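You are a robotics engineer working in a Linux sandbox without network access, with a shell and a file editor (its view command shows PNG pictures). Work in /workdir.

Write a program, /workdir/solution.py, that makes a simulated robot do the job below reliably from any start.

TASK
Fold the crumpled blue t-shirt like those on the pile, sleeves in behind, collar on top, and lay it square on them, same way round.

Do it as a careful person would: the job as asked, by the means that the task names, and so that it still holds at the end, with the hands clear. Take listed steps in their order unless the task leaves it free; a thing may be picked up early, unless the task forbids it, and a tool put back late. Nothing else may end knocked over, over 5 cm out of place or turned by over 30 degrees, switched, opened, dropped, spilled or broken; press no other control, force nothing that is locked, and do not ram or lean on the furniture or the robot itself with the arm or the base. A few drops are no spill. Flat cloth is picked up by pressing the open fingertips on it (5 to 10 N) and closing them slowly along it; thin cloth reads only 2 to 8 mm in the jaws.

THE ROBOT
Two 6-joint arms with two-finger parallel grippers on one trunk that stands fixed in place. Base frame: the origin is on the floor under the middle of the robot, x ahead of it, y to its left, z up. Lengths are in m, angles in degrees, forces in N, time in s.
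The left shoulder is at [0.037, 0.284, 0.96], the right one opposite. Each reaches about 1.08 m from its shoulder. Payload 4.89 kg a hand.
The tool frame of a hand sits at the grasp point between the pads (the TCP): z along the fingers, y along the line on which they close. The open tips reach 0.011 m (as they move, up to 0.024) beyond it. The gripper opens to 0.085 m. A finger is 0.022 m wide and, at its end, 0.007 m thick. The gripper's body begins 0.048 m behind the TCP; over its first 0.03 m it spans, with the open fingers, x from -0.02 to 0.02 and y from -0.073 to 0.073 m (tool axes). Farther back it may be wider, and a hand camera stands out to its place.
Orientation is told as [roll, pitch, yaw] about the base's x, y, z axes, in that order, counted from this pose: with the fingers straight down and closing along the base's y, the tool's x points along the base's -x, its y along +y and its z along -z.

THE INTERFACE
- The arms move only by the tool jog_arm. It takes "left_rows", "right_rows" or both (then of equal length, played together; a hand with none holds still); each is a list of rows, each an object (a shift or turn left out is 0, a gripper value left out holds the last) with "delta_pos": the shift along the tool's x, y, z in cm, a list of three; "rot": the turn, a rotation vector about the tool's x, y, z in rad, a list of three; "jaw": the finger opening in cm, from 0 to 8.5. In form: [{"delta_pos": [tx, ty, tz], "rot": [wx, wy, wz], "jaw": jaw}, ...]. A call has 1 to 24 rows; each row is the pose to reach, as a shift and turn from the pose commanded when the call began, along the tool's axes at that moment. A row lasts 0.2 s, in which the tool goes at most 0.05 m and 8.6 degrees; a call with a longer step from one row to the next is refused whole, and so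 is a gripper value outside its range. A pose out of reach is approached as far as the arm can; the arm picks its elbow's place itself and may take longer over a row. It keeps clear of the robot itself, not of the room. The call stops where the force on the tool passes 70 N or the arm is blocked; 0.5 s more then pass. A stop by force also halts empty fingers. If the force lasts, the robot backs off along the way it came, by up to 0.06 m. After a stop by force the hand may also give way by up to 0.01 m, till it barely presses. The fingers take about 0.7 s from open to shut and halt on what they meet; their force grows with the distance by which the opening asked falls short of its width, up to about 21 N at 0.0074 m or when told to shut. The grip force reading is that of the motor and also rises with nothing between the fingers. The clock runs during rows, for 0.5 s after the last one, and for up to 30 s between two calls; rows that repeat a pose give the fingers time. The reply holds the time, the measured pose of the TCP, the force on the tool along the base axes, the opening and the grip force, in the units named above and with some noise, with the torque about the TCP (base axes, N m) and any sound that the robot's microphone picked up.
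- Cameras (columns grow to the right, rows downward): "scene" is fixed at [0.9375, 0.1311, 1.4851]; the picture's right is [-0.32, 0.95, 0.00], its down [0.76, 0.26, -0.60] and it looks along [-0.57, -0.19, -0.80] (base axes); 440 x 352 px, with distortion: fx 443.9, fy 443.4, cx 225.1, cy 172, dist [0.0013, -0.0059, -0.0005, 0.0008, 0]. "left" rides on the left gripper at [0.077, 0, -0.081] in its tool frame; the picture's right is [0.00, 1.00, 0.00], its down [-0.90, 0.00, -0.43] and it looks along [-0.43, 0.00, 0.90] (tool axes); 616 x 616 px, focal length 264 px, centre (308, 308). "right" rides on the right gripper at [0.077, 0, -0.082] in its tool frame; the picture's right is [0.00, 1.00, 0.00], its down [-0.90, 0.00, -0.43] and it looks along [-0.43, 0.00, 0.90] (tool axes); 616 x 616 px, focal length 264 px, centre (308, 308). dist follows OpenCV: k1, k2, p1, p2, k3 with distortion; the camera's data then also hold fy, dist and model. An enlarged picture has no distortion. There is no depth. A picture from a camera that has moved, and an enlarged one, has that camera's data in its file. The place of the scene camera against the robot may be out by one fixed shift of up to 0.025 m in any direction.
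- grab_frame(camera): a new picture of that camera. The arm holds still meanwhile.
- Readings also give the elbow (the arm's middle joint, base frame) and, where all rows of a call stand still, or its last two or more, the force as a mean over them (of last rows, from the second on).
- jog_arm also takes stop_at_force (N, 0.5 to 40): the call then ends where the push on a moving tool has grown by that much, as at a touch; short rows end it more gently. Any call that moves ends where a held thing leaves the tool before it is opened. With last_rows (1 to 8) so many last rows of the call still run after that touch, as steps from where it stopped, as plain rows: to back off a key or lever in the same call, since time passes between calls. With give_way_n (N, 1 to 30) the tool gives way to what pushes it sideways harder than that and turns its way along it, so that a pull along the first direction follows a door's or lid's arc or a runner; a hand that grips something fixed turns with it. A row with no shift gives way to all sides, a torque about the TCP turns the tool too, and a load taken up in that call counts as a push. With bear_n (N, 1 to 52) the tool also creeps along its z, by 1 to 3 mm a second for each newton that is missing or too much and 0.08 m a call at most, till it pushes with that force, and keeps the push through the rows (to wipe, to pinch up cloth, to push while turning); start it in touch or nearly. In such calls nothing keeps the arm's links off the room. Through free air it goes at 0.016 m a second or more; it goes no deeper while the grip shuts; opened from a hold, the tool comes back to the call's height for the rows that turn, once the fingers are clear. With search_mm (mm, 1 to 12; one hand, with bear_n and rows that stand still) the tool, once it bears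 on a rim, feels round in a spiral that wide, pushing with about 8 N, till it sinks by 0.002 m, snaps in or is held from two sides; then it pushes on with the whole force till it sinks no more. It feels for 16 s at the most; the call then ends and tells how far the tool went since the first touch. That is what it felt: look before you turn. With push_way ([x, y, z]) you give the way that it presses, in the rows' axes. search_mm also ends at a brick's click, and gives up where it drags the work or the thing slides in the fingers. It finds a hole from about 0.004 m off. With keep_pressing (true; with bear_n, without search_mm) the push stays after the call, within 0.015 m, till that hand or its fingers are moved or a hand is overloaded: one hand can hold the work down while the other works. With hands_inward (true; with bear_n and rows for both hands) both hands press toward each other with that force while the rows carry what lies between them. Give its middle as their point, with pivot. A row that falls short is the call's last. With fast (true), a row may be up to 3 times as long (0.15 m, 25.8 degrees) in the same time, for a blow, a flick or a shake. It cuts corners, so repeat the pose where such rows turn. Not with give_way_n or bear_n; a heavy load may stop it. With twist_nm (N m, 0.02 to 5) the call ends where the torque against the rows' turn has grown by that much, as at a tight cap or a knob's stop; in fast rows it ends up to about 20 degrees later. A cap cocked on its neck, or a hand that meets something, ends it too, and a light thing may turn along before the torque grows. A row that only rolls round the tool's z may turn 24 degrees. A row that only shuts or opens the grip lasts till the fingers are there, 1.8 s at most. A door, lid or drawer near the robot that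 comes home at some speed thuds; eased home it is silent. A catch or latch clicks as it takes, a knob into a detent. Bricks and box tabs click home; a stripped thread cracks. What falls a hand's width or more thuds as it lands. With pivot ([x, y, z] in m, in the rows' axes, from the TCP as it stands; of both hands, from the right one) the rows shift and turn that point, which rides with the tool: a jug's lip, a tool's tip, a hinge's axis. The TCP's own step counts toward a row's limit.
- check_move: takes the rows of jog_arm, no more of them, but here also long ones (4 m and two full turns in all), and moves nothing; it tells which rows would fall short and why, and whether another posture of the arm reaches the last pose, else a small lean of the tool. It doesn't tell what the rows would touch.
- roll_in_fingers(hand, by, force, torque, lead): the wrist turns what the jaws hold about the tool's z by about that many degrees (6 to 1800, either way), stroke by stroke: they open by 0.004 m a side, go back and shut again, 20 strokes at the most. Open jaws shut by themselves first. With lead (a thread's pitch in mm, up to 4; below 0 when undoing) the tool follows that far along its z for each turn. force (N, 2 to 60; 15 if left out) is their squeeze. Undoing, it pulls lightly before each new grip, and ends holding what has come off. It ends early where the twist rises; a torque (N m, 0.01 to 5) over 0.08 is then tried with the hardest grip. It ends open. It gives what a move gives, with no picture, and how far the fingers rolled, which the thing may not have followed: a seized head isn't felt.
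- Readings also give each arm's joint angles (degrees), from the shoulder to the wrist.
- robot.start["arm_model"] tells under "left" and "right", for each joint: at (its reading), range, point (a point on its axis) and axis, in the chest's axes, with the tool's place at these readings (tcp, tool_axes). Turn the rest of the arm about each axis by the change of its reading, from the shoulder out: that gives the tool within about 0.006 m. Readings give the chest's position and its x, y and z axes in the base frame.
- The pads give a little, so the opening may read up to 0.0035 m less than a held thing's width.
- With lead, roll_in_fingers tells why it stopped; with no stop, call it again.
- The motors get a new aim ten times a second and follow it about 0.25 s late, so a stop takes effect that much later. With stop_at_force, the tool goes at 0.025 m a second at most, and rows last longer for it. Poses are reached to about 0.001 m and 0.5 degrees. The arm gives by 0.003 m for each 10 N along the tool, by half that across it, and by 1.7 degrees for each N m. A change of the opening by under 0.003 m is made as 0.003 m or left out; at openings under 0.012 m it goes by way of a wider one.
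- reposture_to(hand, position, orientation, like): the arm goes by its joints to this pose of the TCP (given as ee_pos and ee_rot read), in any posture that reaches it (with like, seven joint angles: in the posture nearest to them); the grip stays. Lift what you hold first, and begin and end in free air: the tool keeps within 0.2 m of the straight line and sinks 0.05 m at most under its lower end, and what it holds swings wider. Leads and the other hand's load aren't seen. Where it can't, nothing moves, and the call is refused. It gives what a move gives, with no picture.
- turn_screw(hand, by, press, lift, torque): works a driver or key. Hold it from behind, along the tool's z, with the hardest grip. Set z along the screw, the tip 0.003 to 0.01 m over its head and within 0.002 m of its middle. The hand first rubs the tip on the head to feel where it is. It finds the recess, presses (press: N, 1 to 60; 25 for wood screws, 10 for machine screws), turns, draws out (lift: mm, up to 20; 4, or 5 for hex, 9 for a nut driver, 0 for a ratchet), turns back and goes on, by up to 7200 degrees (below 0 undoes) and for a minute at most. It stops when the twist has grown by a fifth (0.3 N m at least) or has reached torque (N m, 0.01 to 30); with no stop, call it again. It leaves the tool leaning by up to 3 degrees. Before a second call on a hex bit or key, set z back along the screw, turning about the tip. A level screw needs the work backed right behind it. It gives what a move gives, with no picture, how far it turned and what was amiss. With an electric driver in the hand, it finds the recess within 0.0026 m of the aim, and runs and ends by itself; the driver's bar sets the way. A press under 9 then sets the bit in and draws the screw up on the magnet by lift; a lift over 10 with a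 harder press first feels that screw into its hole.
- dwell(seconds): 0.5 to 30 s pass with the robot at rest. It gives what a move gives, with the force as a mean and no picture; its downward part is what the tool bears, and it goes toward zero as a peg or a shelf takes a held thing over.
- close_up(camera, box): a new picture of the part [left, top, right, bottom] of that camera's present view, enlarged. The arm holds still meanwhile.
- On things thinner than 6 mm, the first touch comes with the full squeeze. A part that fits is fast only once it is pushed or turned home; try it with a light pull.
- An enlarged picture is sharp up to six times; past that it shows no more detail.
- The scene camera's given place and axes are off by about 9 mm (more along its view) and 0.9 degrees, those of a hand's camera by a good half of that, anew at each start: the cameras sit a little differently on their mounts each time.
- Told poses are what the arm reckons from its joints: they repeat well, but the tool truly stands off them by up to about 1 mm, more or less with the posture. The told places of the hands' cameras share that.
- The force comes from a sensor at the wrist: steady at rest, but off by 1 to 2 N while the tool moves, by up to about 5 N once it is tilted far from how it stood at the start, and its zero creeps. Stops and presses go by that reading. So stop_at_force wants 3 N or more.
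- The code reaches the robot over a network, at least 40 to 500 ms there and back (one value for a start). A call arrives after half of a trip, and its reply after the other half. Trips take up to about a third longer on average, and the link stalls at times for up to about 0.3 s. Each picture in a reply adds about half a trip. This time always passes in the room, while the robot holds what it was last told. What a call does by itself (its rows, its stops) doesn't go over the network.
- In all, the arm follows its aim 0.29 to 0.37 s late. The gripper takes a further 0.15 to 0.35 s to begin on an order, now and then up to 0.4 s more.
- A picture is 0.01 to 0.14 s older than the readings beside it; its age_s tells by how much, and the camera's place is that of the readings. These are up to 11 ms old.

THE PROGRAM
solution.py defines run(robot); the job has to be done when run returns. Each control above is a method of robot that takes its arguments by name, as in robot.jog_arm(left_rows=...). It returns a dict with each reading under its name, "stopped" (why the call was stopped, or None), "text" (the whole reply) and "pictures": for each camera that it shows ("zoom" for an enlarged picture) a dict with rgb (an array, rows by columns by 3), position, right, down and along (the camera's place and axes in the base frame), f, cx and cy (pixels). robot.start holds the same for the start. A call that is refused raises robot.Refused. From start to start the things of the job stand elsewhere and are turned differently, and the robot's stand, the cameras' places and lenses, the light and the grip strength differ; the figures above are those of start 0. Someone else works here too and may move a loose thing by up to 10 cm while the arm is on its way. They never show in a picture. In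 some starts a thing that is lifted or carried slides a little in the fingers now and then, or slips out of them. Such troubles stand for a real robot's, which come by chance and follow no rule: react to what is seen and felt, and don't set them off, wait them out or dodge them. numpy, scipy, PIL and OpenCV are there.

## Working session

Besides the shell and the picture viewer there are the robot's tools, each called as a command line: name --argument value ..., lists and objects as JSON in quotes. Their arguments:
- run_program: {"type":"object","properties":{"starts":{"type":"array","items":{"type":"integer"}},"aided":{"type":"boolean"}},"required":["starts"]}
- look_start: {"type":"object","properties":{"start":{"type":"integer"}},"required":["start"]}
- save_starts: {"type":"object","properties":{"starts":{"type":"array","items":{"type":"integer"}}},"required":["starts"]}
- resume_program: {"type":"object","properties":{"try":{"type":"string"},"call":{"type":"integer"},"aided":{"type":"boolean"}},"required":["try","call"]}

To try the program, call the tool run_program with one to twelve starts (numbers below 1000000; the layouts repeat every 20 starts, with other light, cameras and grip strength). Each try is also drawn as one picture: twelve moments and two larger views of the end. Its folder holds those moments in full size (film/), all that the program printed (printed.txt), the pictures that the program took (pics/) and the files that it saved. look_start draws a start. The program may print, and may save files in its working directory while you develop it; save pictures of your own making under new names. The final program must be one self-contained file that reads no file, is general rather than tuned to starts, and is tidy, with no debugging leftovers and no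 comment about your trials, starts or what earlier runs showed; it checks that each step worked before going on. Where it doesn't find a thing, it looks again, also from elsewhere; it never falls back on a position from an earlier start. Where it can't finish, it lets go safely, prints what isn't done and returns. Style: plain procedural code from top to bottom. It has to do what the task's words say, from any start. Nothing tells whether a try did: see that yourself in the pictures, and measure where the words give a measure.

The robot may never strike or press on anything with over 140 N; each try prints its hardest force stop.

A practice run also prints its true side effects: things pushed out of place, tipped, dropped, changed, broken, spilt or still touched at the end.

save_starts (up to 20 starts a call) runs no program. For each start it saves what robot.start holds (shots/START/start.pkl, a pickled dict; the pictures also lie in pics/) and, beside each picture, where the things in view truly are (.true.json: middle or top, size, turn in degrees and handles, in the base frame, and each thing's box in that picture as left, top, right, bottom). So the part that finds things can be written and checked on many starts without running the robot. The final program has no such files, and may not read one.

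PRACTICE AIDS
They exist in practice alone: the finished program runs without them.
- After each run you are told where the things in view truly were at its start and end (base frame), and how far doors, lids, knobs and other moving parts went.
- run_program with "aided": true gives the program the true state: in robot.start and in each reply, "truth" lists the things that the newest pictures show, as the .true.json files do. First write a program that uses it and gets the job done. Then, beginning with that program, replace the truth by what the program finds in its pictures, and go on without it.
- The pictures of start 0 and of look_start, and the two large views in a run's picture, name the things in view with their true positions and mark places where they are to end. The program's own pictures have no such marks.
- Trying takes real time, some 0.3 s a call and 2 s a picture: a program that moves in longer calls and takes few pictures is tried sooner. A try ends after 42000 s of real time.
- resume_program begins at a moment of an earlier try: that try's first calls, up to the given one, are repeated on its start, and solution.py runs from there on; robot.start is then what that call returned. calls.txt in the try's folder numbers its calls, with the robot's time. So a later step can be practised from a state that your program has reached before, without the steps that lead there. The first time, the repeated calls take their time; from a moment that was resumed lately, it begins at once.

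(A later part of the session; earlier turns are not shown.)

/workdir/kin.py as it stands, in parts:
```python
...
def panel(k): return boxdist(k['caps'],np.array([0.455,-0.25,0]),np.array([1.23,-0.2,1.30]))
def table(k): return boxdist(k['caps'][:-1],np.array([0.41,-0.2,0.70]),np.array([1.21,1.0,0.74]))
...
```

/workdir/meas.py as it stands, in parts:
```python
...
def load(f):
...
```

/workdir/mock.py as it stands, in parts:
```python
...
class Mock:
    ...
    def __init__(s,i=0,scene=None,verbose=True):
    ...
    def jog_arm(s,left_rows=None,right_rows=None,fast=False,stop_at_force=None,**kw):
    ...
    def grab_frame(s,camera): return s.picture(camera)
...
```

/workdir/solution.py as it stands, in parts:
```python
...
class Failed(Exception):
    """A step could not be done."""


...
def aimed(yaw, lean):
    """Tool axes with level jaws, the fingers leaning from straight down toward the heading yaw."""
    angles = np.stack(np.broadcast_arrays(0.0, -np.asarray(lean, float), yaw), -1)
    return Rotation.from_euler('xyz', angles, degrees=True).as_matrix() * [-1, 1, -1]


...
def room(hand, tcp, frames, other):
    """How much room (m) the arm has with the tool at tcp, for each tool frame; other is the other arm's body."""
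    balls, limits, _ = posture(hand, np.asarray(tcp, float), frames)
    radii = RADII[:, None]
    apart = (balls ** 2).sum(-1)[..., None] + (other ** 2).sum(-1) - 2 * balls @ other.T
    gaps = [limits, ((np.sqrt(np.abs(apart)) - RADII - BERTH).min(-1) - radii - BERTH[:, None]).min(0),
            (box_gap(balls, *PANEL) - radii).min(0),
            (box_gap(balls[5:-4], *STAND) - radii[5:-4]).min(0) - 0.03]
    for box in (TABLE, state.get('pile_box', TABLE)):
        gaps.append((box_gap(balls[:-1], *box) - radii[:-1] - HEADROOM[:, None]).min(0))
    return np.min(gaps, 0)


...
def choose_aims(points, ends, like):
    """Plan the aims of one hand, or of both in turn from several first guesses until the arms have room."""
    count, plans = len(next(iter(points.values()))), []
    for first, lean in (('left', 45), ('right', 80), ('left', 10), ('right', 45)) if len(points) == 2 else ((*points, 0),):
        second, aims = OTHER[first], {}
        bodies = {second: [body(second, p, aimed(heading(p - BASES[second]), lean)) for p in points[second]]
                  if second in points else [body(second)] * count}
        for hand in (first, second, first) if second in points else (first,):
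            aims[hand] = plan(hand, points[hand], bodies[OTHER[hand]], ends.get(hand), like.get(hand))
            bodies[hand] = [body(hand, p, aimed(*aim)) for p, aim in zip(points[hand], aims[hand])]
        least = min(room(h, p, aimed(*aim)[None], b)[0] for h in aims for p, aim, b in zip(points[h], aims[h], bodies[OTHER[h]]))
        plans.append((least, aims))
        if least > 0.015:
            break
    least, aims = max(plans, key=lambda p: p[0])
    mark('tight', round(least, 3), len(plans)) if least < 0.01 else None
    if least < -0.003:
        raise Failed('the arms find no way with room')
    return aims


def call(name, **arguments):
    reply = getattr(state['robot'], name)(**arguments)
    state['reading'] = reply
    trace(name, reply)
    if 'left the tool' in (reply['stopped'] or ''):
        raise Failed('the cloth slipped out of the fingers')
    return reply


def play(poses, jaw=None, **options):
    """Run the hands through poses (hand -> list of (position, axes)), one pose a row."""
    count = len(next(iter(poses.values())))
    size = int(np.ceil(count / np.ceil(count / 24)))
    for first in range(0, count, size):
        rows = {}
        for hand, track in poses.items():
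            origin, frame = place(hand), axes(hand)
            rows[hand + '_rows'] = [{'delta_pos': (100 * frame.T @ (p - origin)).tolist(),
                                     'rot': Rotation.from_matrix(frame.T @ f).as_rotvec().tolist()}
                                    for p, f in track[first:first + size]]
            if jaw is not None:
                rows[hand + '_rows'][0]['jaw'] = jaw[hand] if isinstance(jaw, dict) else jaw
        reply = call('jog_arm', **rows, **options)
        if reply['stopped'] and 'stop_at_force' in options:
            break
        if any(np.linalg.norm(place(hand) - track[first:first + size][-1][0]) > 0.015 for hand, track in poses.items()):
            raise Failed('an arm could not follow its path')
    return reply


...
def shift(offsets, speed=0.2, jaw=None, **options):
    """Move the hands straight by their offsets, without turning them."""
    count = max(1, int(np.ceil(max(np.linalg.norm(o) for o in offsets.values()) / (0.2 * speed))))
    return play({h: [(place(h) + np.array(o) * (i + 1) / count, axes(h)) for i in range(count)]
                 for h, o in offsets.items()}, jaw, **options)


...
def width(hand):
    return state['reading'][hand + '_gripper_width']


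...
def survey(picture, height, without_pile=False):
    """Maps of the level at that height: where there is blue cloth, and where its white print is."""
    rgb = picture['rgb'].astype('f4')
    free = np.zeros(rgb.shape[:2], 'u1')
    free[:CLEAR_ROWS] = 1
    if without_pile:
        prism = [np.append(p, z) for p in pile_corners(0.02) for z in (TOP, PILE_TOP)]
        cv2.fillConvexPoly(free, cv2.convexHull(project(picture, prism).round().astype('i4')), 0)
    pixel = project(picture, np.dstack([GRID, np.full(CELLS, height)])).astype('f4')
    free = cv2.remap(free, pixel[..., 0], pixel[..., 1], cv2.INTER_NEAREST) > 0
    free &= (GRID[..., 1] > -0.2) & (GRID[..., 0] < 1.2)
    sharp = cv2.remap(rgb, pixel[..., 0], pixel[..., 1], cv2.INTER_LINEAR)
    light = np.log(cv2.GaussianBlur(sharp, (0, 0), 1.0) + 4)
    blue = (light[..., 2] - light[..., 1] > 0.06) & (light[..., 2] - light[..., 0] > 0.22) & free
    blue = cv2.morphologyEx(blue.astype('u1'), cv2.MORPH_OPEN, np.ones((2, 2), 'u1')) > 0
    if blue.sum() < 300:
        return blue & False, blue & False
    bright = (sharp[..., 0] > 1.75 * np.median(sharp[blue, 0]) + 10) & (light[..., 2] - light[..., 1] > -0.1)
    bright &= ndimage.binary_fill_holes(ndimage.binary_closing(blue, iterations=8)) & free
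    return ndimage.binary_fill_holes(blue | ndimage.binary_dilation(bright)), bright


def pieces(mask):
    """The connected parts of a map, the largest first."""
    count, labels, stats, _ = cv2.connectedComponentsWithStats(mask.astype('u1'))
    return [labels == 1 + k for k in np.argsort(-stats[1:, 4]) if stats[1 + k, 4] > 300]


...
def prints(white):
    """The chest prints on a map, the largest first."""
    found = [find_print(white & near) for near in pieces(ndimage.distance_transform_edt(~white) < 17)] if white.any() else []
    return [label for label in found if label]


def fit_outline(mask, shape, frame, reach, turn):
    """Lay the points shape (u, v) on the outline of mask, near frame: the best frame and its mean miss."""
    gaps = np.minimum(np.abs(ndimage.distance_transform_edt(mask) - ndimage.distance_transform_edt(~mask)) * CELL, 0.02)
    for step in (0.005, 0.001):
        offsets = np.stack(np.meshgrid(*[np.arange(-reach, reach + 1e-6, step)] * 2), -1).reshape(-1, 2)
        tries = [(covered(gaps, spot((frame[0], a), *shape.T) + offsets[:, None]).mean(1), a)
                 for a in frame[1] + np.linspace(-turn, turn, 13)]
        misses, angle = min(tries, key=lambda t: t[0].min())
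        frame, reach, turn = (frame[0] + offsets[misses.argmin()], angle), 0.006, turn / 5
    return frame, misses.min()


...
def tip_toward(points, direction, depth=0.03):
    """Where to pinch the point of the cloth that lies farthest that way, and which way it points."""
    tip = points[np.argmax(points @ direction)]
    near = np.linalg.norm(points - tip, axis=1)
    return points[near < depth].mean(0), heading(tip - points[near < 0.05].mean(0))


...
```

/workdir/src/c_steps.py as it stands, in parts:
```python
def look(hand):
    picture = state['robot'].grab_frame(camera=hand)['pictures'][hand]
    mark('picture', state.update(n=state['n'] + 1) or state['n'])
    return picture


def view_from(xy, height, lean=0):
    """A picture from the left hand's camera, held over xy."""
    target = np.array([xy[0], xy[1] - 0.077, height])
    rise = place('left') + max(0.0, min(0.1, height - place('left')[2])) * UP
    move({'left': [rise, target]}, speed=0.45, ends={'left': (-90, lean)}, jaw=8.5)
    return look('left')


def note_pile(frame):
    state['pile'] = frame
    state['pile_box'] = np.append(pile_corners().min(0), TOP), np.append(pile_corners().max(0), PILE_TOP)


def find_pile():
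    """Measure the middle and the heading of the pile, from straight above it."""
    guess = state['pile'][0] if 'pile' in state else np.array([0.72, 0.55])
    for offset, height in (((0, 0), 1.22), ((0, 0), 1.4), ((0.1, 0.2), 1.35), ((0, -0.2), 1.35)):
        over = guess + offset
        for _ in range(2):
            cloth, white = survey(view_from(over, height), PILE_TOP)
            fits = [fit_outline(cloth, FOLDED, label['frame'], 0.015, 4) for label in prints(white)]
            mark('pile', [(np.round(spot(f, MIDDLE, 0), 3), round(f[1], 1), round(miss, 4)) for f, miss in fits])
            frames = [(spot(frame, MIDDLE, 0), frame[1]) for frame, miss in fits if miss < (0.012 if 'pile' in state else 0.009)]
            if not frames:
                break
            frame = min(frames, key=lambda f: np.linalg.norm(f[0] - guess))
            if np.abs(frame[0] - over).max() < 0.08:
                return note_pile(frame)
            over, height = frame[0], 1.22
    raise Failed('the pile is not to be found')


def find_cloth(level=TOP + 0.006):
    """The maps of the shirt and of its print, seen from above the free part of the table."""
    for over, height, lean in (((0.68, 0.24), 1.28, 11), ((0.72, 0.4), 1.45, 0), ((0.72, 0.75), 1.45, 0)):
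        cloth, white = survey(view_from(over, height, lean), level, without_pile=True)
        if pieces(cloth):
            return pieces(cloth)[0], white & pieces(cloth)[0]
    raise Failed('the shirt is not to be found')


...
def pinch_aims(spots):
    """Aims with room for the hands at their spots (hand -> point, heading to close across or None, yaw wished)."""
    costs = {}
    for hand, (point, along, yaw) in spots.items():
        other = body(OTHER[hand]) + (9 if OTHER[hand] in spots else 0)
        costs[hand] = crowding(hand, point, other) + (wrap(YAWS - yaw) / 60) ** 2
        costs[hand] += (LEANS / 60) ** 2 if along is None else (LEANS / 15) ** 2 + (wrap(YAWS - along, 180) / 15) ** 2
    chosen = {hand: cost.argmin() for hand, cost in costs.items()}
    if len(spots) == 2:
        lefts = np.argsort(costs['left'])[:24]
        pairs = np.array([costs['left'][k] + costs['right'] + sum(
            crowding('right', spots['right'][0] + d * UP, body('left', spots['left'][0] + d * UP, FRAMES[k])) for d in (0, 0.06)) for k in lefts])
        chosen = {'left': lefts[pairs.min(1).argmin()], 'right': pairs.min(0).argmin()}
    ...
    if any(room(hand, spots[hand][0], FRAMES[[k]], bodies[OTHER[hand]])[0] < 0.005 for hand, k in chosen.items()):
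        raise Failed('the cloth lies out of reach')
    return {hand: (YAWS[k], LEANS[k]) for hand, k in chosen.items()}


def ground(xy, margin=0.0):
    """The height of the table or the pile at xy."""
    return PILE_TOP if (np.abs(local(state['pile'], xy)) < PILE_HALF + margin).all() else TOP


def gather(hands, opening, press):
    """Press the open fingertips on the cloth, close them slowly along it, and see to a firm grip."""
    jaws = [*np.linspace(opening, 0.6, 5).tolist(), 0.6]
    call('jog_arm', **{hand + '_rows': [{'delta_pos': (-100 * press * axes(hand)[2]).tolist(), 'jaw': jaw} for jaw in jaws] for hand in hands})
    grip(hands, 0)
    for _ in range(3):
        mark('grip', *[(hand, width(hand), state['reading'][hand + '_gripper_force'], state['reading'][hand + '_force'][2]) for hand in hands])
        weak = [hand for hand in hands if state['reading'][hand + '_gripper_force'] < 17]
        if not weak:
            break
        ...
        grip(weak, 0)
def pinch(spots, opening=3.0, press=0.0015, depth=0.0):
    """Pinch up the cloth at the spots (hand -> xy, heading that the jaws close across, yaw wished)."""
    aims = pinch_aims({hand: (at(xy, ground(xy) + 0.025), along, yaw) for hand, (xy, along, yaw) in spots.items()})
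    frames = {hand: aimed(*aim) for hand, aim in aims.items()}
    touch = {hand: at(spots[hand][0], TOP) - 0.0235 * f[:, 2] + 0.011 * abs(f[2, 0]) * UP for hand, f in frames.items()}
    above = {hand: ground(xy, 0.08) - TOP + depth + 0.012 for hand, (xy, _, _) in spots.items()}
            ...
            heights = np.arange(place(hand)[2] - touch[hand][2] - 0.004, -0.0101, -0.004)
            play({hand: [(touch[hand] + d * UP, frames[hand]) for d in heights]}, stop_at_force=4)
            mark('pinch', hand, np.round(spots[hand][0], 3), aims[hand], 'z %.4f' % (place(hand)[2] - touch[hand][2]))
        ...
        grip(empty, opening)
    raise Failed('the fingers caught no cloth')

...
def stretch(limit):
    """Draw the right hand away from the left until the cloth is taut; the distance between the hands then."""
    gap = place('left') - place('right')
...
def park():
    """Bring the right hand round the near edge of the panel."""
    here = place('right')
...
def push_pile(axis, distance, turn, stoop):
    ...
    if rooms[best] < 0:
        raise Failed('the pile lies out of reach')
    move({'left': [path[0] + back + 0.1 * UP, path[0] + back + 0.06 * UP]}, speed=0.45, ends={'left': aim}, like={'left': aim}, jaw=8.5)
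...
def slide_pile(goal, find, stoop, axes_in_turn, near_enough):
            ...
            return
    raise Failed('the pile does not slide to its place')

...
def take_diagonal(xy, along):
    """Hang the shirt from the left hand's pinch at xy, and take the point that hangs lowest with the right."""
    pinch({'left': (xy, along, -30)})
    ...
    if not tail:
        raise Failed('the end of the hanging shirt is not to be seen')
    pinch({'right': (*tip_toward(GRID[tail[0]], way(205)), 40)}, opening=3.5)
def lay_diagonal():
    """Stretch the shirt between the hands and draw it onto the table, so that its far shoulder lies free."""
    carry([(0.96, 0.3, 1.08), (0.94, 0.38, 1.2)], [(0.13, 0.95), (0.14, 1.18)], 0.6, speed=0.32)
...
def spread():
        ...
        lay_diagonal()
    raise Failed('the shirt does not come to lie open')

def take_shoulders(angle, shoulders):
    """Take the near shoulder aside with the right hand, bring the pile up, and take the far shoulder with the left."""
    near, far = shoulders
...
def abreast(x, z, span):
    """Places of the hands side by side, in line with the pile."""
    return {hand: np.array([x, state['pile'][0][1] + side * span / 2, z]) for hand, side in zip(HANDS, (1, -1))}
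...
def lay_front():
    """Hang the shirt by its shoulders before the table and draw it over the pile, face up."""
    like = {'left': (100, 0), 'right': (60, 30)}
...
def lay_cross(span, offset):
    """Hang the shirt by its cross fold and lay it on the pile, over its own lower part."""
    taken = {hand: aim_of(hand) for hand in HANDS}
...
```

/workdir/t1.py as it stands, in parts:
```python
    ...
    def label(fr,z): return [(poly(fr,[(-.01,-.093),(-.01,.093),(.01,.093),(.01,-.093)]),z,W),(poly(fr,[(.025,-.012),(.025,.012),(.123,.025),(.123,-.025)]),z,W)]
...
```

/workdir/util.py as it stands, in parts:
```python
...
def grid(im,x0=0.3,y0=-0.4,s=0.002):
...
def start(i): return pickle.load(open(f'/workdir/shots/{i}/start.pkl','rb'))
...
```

View /workdir/v/a.jpg

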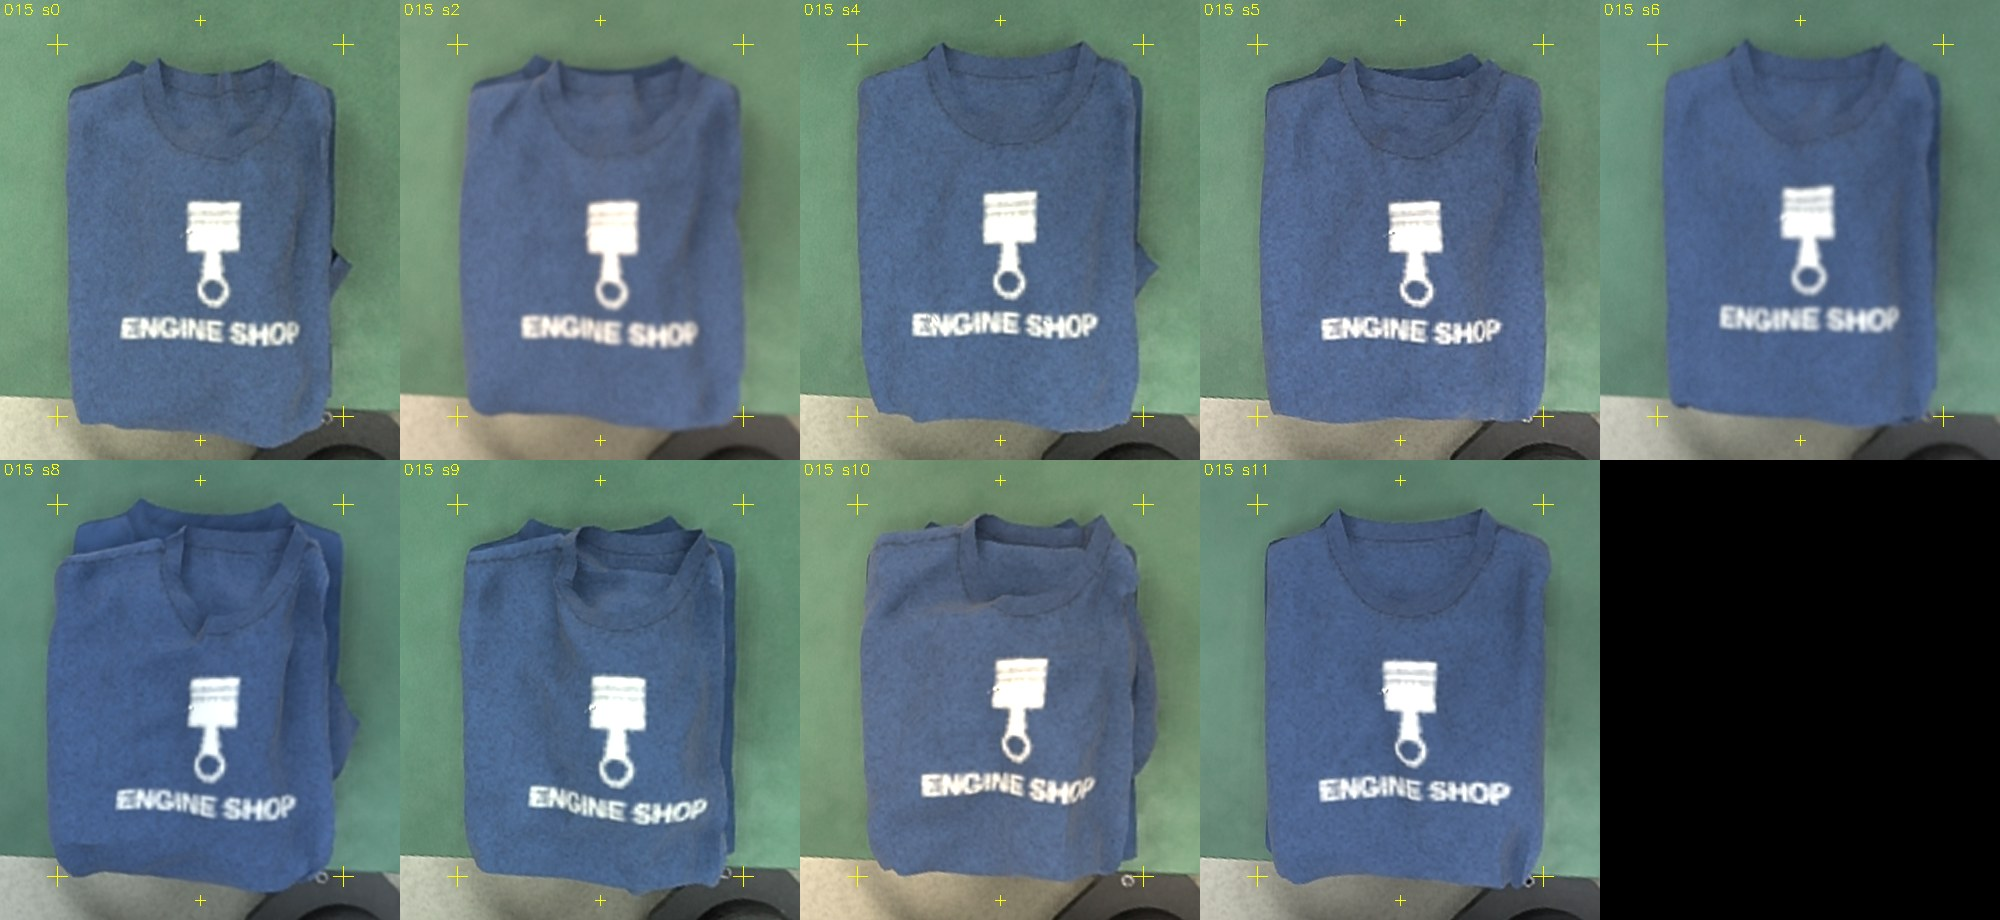

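```bash
cd /workdir && cp src/c_steps.py src/c_steps_015.py && cp solution.py src/solution_015.py && cat > src/main.py <<'EOF'
"""Fold a crumpled t-shirt onto the pile of folded ones.

The shirt is shaken out by a diagonal until its shoulders lie free. The pile, which stands out of the right
hand's reach, is slid in front of the robot, and the shirt is drawn over it face up. Its lower part and then
its two sides are folded behind, so that it ends on the pile, and the pile is slid back to where it stood.
"""
import cv2
import numpy as np
from scipy import ndimage
from scipy.spatial.transform import Rotation

UP = np.array([0.0, 0.0, 1.0])
HANDS = ('left', 'right')
OTHER = {'left': 'right', 'right': 'left'}
SIDE = {'left': 1, 'right': -1}
TOP, PILE_TOP = 0.74, 0.779                                     # heights of the table and of the pile
state = {}                                                      # the robot, its last reading, and what is known


class Failed(Exception):
    """A step could not be done."""


# ---------------------------------------------------------------- geometry

def at(xy, z):
    return np.append(xy, z)


def way(degrees):
    return np.array([np.cos(np.radians(degrees)), np.sin(np.radians(degrees))])


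def heading(v):
    return float(np.degrees(np.arctan2(v[1], v[0])))


def wrap(degrees, period=360):
    return (degrees + period / 2) % period - period / 2


def spot(frame, u, v):
    """The place u ahead (toward the collar) and v to the left in a frame (origin, heading)."""
    origin, angle = frame
    return origin + np.multiply.outer(u, way(angle)) + np.multiply.outer(v, way(angle + 90))


def local(frame, points):
    return (points - frame[0]) @ np.stack([way(frame[1]), way(frame[1] + 90)], 1)


def box_gap(points, low, high):
    return np.linalg.norm(np.maximum(np.maximum(low - points, points - high), 0), axis=-1)


def aimed(yaw, lean):
    """Tool axes with level jaws, the fingers leaning from straight down toward the heading yaw."""
    angles = np.stack(np.broadcast_arrays(0.0, -np.asarray(lean, float), yaw), -1)
    return Rotation.from_euler('xyz', angles, degrees=True).as_matrix() * [-1, 1, -1]


# ---------------------------------------------------------------- room for the arms

TABLE = np.array([0.41, -0.2, 0.70]), np.array([1.21, 1.0, TOP])
PANEL = np.array([0.455, -0.25, 0]), np.array([1.23, -0.2, 1.30])
STAND = np.array([-0.2, -0.6, 0.0]), np.array([0.17, 0.6, 0.8])
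BASES = {'left': np.array([0.06, 0.42, 0.96]), 'right': np.array([0.06, -0.42, 0.96])}

# An arm is covered by balls from the shoulder to the fingertips: their radii, and the
# extra room that each keeps from the other arm and from the table.
RADII = np.array([0.085] + [0.06] * 5 + [0.045] * 7 + [0.058] * 3 + [0.05, 0.055, 0.045, 0.045] + [0.022] * 4)
BERTH = np.array([0.01] * 3 + [0.022] + [0.01] * 9 + [0.0] * 3 + [0.01] * 6 + [0.024, 0.01])
HEADROOM = np.array([0.012] * 18 + [-0.01] * 5)

# The aims (yaw, lean) that a hand may take.
YAWS, LEANS = (g.ravel() for g in np.meshgrid(np.arange(-180, 180, 10.0), np.arange(-100, 101, 10.0)))
FRAMES = aimed(YAWS, LEANS)


def place(hand):
    return np.array(state['reading'][hand + '_ee_pos'], float)


def axes(hand):
    return Rotation.from_euler('xyz', state['reading'][hand + '_ee_rot'], degrees=True).as_matrix() * [-1, 1, -1]


def aim_of(hand):
    frame = axes(hand)
    yaw = heading(frame[:2, 1]) - 90
    return wrap(yaw), float(np.degrees(np.arctan2(frame[:2, 2] @ way(yaw), -frame[2, 2])))


def posture(hand, tcp, frames):
    """For each tool frame: the balls that cover the arm, its room to its own limits, and the roll of its wrist."""
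    side, base = -SIDE[hand], BASES[hand]
    across, closing, fingers = frames[..., 0], frames[..., 1], frames[..., 2]
    wrist = tcp - 0.242 * fingers
    radius = np.linalg.norm((wrist - base)[:, :2], axis=1)
    swing = np.arctan2(wrist[:, 1] - base[1], wrist[:, 0] - base[0]) - side * np.arcsin(np.minimum(0.134 / radius, 1))
    ahead = np.stack([np.cos(swing), np.sin(swing), 0 * swing], 1)
    inward = side * np.cross(UP, ahead)
    link = np.cross(fingers, side * inward)
    bend = np.linalg.norm(link, axis=1)
    link /= bend[:, None] + 1e-9
    forearm = wrist - 0.1 * link - 0.127 * inward
    out, high = ((forearm - base) * ahead).sum(1), forearm[:, 2] - base[2]
    reach = np.hypot(out, high)
    fold = np.arccos(np.clip((reach ** 2 - 0.425 ** 2 - 0.392 ** 2) / (2 * 0.425 * 0.392), -1, 1))
    rise = np.arctan2(out, high) - np.arctan2(0.392 * np.sin(fold), 0.425 + 0.392 * np.cos(fold))
    elbow = base + 0.425 * (np.sin(rise)[:, None] * ahead + np.cos(rise)[:, None] * UP)
    roll = np.arctan2((link * closing).sum(1), -(link * across).sum(1))
    balls = [base + (elbow - base) * t + 0.138 * inward for t in (0, 0.55, 0.78)]
    balls += [elbow + t * inward for t in (0.165, 0.07, -0.03)]
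    balls += [elbow + (forearm - elbow) * t for t in np.linspace(0.125, 1, 8)]
    balls += [forearm - 0.015 * inward, forearm + 0.06 * inward, wrist - 0.1 * link, wrist]
    balls += [tcp - 0.17 * fingers, tcp - 0.11 * fingers] + [tcp - 0.06 * fingers + s * closing for s in (-0.04, 0.04)]
    balls += [tcp - 0.09 * fingers + 0.075 * across, tcp + 0 * fingers]
    limits = [(0.816 - reach) * 2, (reach - 0.15) / 2, (radius - 0.17) / 2, (bend - 0.3) / 4, (np.radians(168) - abs(roll)) / 4]
    return np.stack(balls), np.min(limits, 0), roll


def body(hand, tcp=None, frame=None):
    """The balls of an arm, as it stands or with the tool at tcp and in that frame."""
    if tcp is None:
        tcp, frame = place(hand), axes(hand)
    return posture(hand, tcp, frame[None])[0][:, 0]


def room(hand, tcp, frames, other):
    """How much room (m) the arm has with the tool at tcp, for each tool frame; other is the other arm's body."""
    balls, limits, _ = posture(hand, np.asarray(tcp, float), frames)
    radii = RADII[:, None]
    apart = np.sqrt(np.abs((balls ** 2).sum(-1)[..., None] + (other ** 2).sum(-1) - 2 * balls @ other.T))
    gaps = [limits, ((apart - RADII - BERTH).min(-1) - radii - BERTH[:, None]).min(0),
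            (box_gap(balls, *PANEL) - radii).min(0), (box_gap(balls, *STAND) - radii)[6:-4].min(0) - 0.03]
    for box in (TABLE, state.get('pile_box', TABLE)):
        gaps.append(((box_gap(balls, *box) - radii)[:-1] - HEADROOM[:, None]).min(0))
    return np.min(gaps, 0)


def crowding(hand, tcp, other):
    return 40 * np.maximum(1 - room(hand, tcp, FRAMES, other) / 0.035, 0) ** 2


def turning(yaw, lean):
    return (wrap(YAWS[:, None] - yaw) ** 2 + (LEANS[:, None] - lean) ** 2) / 900


def stepping(yaw, lean):
    cost = turning(yaw, lean)
    return (cost + 30 * np.maximum(cost - 1.2, 0)).astype('f4')


STEPPING = stepping(YAWS, LEANS)


def plan(hand, points, others, last, like):
    """The hand's aim at each point: turning little, with room, near like and ending at last where these are given."""
    cost, trail, rolled = np.zeros(1), [], posture(hand, place(hand), axes(hand)[None])[2]
    for point, other in zip(points, others):
        roll = posture(hand, point, FRAMES)[2].astype('f4')
        total = (STEPPING if trail else stepping(*aim_of(hand))) + cost.astype('f4')
        total[np.abs(roll[:, None] - rolled) > 2] += 3000
        trail.append(total.argmin(1))
        cost, rolled = total.min(1) + crowding(hand, point, other) + 0.02 * (LEANS / 30) ** 2, roll
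        if like is not None:
            cost = cost + 0.3 * turning(*like)[:, 0]
    if last is not None:
        cost = cost + 5000 * turning(*last)[:, 0]
    chosen = [cost.argmin()]
    for back in reversed(trail[1:]):
        chosen.insert(0, back[chosen[0]])
    aims = [(YAWS[k], LEANS[k]) for k in chosen]
    return aims if last is None else aims[:-1] + [last]


def choose_aims(points, ends, like):
    """Plan the aims of one hand, or of both in turn from several first guesses until the arms have room."""
    count, plans = len(next(iter(points.values()))), []
    for first, lean in (('left', 45), ('right', 80), ('left', 10), ('right', 45)) if len(points) == 2 else ((*points, 0),):
        second, aims = OTHER[first], {}
        bodies = {second: [body(second, p, aimed(heading(p - BASES[second]), lean)) for p in points[second]]
                  if second in points else [body(second)] * count}
        for hand in (first, second, first) if second in points else (first,):
            aims[hand] = plan(hand, points[hand], bodies[OTHER[hand]], ends.get(hand), like.get(hand))
            bodies[hand] = [body(hand, p, aimed(*aim)) for p, aim in zip(points[hand], aims[hand])]
        least = min(room(hand, p, aimed(*aim)[None], other)[0] for hand in aims
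                    for p, aim, other in zip(points[hand], aims[hand], bodies[OTHER[hand]]))
        plans.append((least, aims))
        if least > 0.015:
            break
    least, aims = max(plans, key=lambda p: p[0])
    mark('tight', round(least, 3), len(plans)) if least < 0.01 else None
    if least < -0.003:
        raise Failed('the arms find no way with room')
    return aims


def working_aims(spots):
    """Aims with room for the hands at their spots (hand -> point, heading to close across or None, yaw wished)."""
    costs = {}
    for hand, (point, along, yaw) in spots.items():
        other = body(OTHER[hand]) + (9 if OTHER[hand] in spots else 0)
        costs[hand] = crowding(hand, point, other) + (wrap(YAWS - yaw) / 60) ** 2
        costs[hand] += (LEANS / 60) ** 2 if along is None else (LEANS / 15) ** 2 + (wrap(YAWS - along, 180) / 15) ** 2
    chosen = {hand: cost.argmin() for hand, cost in costs.items()}
    if len(spots) == 2:
        lefts = np.argsort(costs['left'])[:24]
        pairs = np.array([costs['left'][k] + costs['right'] + sum(
            crowding('right', spots['right'][0] + lift * UP, body('left', spots['left'][0] + lift * UP, FRAMES[k]))
            for lift in (0, 0.06)) for k in lefts])
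        chosen = {'left': lefts[pairs.min(1).argmin()], 'right': pairs.min(0).argmin()}
    bodies = {hand: body(hand, spots[hand][0], FRAMES[chosen[hand]]) if hand in spots else body(hand) for hand in HANDS}
    if any(room(hand, spots[hand][0], FRAMES[[k]], bodies[OTHER[hand]])[0] < 0.005 for hand, k in chosen.items()):
        raise Failed('the cloth lies out of reach')
    return {hand: (YAWS[k], LEANS[k]) for hand, k in chosen.items()}


# ---------------------------------------------------------------- moving

def jog(rows, **options):
    """Run rows (hand -> list) and keep the reading; a hand that loses its cloth fails the step."""
    try:
        state['reading'] = state['robot'].jog_arm(**{hand + '_rows': r for hand, r in rows.items()}, **options)
    except state['robot'].Refused as refusal:
        raise Failed(f'a move was refused ({refusal})') from refusal
    trace('jog_arm', state['reading'])
    stopped = state['reading']['stopped'] or ''
    lost = {hand for hand in state['holding'] if 'left the tool' in stopped and hand + ' hand' in stopped}
    state['holding'] -= lost
    if lost:
        raise Failed('the cloth slipped out of the fingers')
    return stopped


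def play(poses, jaw=None, **options):
    """Run the hands through poses (hand -> list of (position, axes)), one pose a row."""
    count = len(next(iter(poses.values())))
    for part in np.array_split(range(count), int(np.ceil(count / 24))):
        rows = {}
        for hand, track in poses.items():
            origin, frame = place(hand), axes(hand)
            rows[hand] = [{'delta_pos': (100 * frame.T @ (track[k][0] - origin)).tolist(),
                           'rot': Rotation.from_matrix(frame.T @ track[k][1]).as_rotvec().tolist()} for k in part]
            if jaw is not None:
                rows[hand][0]['jaw'] = jaw
        if jog(rows, **options) and 'stop_at_force' in options:
            return
        if any(np.linalg.norm(place(hand) - track[part[-1]][0]) > 0.015 for hand, track in poses.items()):
            raise Failed('an arm could not follow its path')


def move(paths, speed=0.24, ends=None, like=None, jaw=None, **options):
    """Move the hands together through their points (hand -> list of positions, equally many), turning them for room."""
    corners = {hand: np.vstack([place(hand), np.array(path, float)]) for hand, path in paths.items()}
    legs = np.max([np.linalg.norm(np.diff(c, axis=0), axis=1) for c in corners.values()], 0)
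    cuts = np.ceil(legs / min(0.08, legs.sum() / (9 if ends else 4) + 1e-4) + 1e-6)
    shares = np.concatenate([[0]] + [i + np.arange(1, n + 1) / n for i, n in enumerate(cuts)])
    points = {hand: resample(shares, np.arange(len(c)), c) for hand, c in corners.items()}
    tracks = {}
    for hand, aims in choose_aims({hand: p[1:] for hand, p in points.items()}, ends or {}, like or {}).items():
        aims = np.array([aim_of(hand)] + aims)
        aims[:, 0] = np.degrees(np.unwrap(np.radians(aims[:, 0])))
        tracks[hand] = np.hstack([points[hand], aims])
    if speed > 0.25:
        options['fast'] = True
    steps = np.array([np.diff(track, axis=0) for track in tracks.values()])
    needs = np.maximum(np.linalg.norm(steps[..., :3], axis=-1) / (0.2 * speed),
                       np.linalg.norm(steps[..., 3:], axis=-1) / (14 if speed > 0.25 else 7.5))
    clock = np.concatenate([[0], np.cumsum(needs.max(0) + 1e-6)])
    ticks = np.linspace(0, clock[-1], int(np.ceil(clock[-1])) + 1)[1:]
    rows = {hand: resample(ticks, clock, track) for hand, track in tracks.items()}
    play({hand: list(zip(r[:, :3], aimed(r[:, 3], r[:, 4]))) for hand, r in rows.items()}, jaw, **options)


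def resample(wanted, given, values):
    return np.stack([np.interp(wanted, given, column) for column in values.T], 1)


def follow(stations, **options):
    """Move both hands through stations (each hand -> position)."""
    move({hand: [station[hand] for station in stations] for hand in HANDS}, **options)


def shift(offsets, speed=0.2):
    """Move the hands straight by their offsets, without turning them."""
    count = max(1, int(np.ceil(max(np.linalg.norm(o) for o in offsets.values()) / (0.2 * speed))))
    play({hand: [(place(hand) + np.array(offset) * (i + 1) / count, axes(hand)) for i in range(count)]
          for hand, offset in offsets.items()})


def grip(hands, opening):
    jog({hand: [{'jaw': opening}] for hand in hands})


def width(hand):
    return state['reading'][hand + '_gripper_width']


def rest_right():
    move({'right': [(0.4, 0.12, 0.98), (0.29, -0.16, 1.08)]}, speed=0.45, like={'right': (20, 0)})


def park_right():
    """Bring the right hand round the near edge of the panel."""
    here = place('right')
    if here[0] > 0.43 and here[1] > -0.38:
        shift({'right': [0, -0.38 - here[1], 0]})
    shift({'right': [0.32 - here[0], 0, 0]})
    move({'right': [(0.28, -0.2, 1.1)]}, speed=0.45, ends={'right': (20, 0)})


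# ---------------------------------------------------------------- seeing

def polyline(corners):
    corners = np.array(corners, float)
    run_up = np.concatenate([[0], np.cumsum(np.linalg.norm(np.diff(corners, axis=0), axis=1))])
    return resample(np.arange(0, run_up[-1], 0.005), run_up, corners)


def mirrored(half):
    return half + [(u, -v) for u, v in reversed(half)]


# Outlines of such a shirt in the frame of its chest print, whose origin is the middle of the line of text.
NECKLINE = [(0.243, 0.135), (0.262, 0.086), (0.278, 0.074), (0.263, 0.055), (0.256, 0.02)]
SHOULDER = polyline([(0.12, 0.33), (0.213, 0.205)] + NECKLINE + [(u, -v) for u, v in NECKLINE[:0:-1]])
YOKE = polyline([(0.02, 0.3), (0.13, 0.35)] + mirrored([(0.213, 0.205)] + NECKLINE))
FOLDED = polyline(mirrored([(-0.085, 0), (-0.085, 0.134), (0.228, 0.139)] + [(u - 0.011, v) for u, v in NECKLINE]))
MIDDLE, PILE_HALF = 0.089, np.array([0.174, 0.136])             # a folded shirt's middle, and half its length and width
TEXT_WIDTH = 0.187

# Pictures are turned into maps of the table on this grid.
CORNER, CELL, CELLS = np.array([0.30, -0.30]), 0.002, (470, 600)
GRID = np.stack(np.meshgrid(*[CORNER[k] + CELL * np.arange(CELLS[k]) for k in (0, 1)], indexing='ij'), -1)
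CLEAR_ROWS = 342                                                # rows of a hand's picture that the open fingers leave free


def look(hand):
    mark('picture')
    return state['robot'].grab_frame(camera=hand)['pictures'][hand]


def view_from(xy, height, lean=0):
    """A picture from the left hand's camera, held over xy."""
    rise = place('left') + np.clip(height - place('left')[2], 0, 0.1) * UP
    move({'left': [rise, (xy[0], xy[1] - 0.077, height)]}, speed=0.45, ends={'left': (-90, lean)}, jaw=8.5)
    return look('left')


def project(picture, points):
    offset = np.asarray(points, float) - picture['position']
    depth = np.maximum(offset @ picture['along'], 1e-3)
    return np.stack([picture['cx'] + picture['f'] * (offset @ picture['right']) / depth,
                     picture['cy'] + picture['f'] * (offset @ picture['down']) / depth], -1)


def pile_corners(margin=0.0):
    return spot(state['pile'], *(np.array([[-1, -1], [-1, 1], [1, 1], [1, -1]]) * (PILE_HALF + margin)).T)


def note_pile(frame):
    state['pile'] = frame
    state['pile_box'] = at(pile_corners().min(0), TOP), at(pile_corners().max(0), PILE_TOP)


def survey(picture, height, without_pile=False):
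    """Maps of the level at that height: where there is blue cloth, and where its white print is."""
    free = np.zeros(picture['rgb'].shape[:2], 'u1')
    free[:CLEAR_ROWS] = 1
    if without_pile:
        prism = [at(p, z) for p in pile_corners(0.02) for z in (TOP, PILE_TOP)]
        cv2.fillConvexPoly(free, cv2.convexHull(project(picture, prism).round().astype('i4')), 0)
    pixel = project(picture, np.dstack([GRID, np.full(CELLS, height)])).astype('f4')
    free = cv2.remap(free, pixel[..., 0], pixel[..., 1], cv2.INTER_NEAREST) > 0
    free &= (GRID[..., 1] > TABLE[0][1]) & (GRID[..., 0] < 1.2)
    sharp = cv2.remap(picture['rgb'].astype('f4'), pixel[..., 0], pixel[..., 1], cv2.INTER_LINEAR)
    light = np.log(cv2.GaussianBlur(sharp, (0, 0), 1.0) + 4)
    blue = (light[..., 2] - light[..., 1] > 0.06) & (light[..., 2] - light[..., 0] > 0.22) & free
    blue = cv2.morphologyEx(blue.astype('u1'), cv2.MORPH_OPEN, np.ones((2, 2), 'u1')) > 0
    if blue.sum() < 300:
        return np.zeros((2, *CELLS), bool)
    white = (sharp[..., 0] > 1.75 * np.median(sharp[blue, 0]) + 10) & (light[..., 2] - light[..., 1] > -0.1)
    white &= ndimage.binary_fill_holes(ndimage.binary_closing(blue, iterations=8)) & free
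    return ndimage.binary_fill_holes(blue | ndimage.binary_dilation(white)), white


def pieces(mask):
    """The connected parts of a map, the largest first."""
    _, labels, stats, _ = cv2.connectedComponentsWithStats(mask.astype('u1'))
    return [labels == 1 + k for k in np.argsort(-stats[1:, 4]) if stats[1 + k, 4] > 300]


def covered(mask, points):
    cell = np.clip(((points - CORNER) / CELL).round().astype(int), 0, np.array(CELLS) - 1)
    return mask[cell[..., 0], cell[..., 1]]


def edge_along(mask, start, direction, reach):
    """How far the mask goes on from start in that direction, up to reach."""
    steps = np.arange(0, reach, 0.001)
    inside = covered(mask, start + steps[:, None] * direction)
    return reach if inside.all() else steps[np.argmin(inside)]


def tip_toward(points, direction):
    """Where to pinch the point of the cloth that lies farthest that way, and which way it points."""
    tip = points[np.argmax(points @ direction)]
    near = np.linalg.norm(points - tip, axis=1)
    return points[near < 0.03].mean(0), heading(tip - points[near < 0.05].mean(0))


def read_print(white):
    """The frame of a chest print (a line of text under an emblem) and how much of its width and height shows."""
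    points = GRID[white]
    if len(points) < 120:
        return None
    angles = np.arange(-90, 90, 0.5)
    rows = points @ way(angles)
    counts = np.stack([np.histogram(r - r.mean(), np.arange(-0.3, 0.3, 0.002))[0] for r in rows.T]).astype(float)
    bands = ndimage.uniform_filter1d(counts, 9, axis=1)
    near = np.abs(wrap(angles - angles[bands.max(1).argmax()], 180)) < 8
    best = np.argmax((ndimage.gaussian_filter1d(counts, 1, axis=1) ** 2).sum(1) * near)
    angle, level = angles[best], rows[:, best].mean() - 0.299 + 0.002 * bands[best].argmax()
    text = np.abs(rows[:, best] - level) < 0.016
    if text.all() or not text.any():
        return None
    if np.median(rows[~text, best]) < level:
        angle = wrap(angle + 180)
    uv = local((np.zeros(2), angle), points)
    low, high = np.percentile(uv[text, 1], [0.5, 99.5])
    middle, top = uv[text, 0].mean(), np.percentile(uv[~text, 0], 99)
    across = (low + high) / 2 if high - low > TEXT_WIDTH - 0.008 else high - TEXT_WIDTH / 2
    return {'frame': (spot((np.zeros(2), angle), middle, across), angle), 'width': high - low, 'height': top - middle}


def prints(white):
    """The chest prints on a map, the largest first."""
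    if not white.any():
        return []
    found = [read_print(white & near) for near in pieces(ndimage.distance_transform_edt(~white) < 17)]
    return [label for label in found if label]


def fit_outline(mask, shape, frame, reach, turn):
    """Lay the points shape (u, v) on the outline of mask, near frame: the best frame and its mean miss."""
    gaps = np.minimum(np.abs(ndimage.distance_transform_edt(mask) - ndimage.distance_transform_edt(~mask)) * CELL, 0.02)
    for step in (0.005, 0.001):
        offsets = np.stack(np.meshgrid(*[np.arange(-reach, reach + 1e-6, step)] * 2), -1).reshape(-1, 2)
        fits = [(covered(gaps, spot((frame[0], angle), *shape.T) + offsets[:, None]).mean(1), angle)
                for angle in frame[1] + np.linspace(-turn, turn, 13)]
        misses, angle = min(fits, key=lambda fit: fit[0].min())
        frame, reach, turn = (frame[0] + offsets[misses.argmin()], angle), 0.006, turn / 5
    return frame, misses.min()


def find_pile():
    """Measure the middle and the heading of the bare pile by its print and outline, from straight above it."""
    guess, worst = (state['pile'][0], 0.012) if 'pile' in state else (np.array([0.72, 0.55]), 0.009)
    for offset, height in (((0, 0), 1.22), ((0, 0), 1.4), ((0.1, 0.2), 1.35), ((0, -0.2), 1.35)):
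        over = guess + offset
        for _ in range(2):
            cloth, white = survey(view_from(over, height), PILE_TOP)
            fits = [fit_outline(cloth, FOLDED, label['frame'], 0.015, 4) for label in prints(white)]
            mark('pile', [(np.round(spot(f, MIDDLE, 0), 3), round(f[1], 1), round(miss, 4)) for f, miss in fits])
            frames = [(spot(frame, MIDDLE, 0), frame[1]) for frame, miss in fits if miss < worst]
            if not frames:
                break
            frame = min(frames, key=lambda f: np.linalg.norm(f[0] - guess))
            if np.abs(frame[0] - over).max() < 0.08:
                return note_pile(frame)
            over, height = frame[0], 1.22
    raise Failed('the pile is not to be found')


def find_stack():
    """Measure the middle and the heading of the pile with the folded shirt on it."""
    for height in (1.25, 1.4):
        stack = pieces(survey(view_from(state['pile'][0], height), PILE_TOP + 0.005)[0])
        if stack:
            middle, size, angle = cv2.minAreaRect(GRID[stack[0]].astype('f4'))
            mark('stack', np.round(middle, 3), round(wrap(angle, 90), 1), np.round(sorted(size), 3))
            return note_pile((np.array(middle), state['pile'][1] + wrap(angle - state['pile'][1], 90)))
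    raise Failed('the pile is not to be found')


def find_cloth():
    """The maps of the shirt and of its print, seen from above the free part of the table."""
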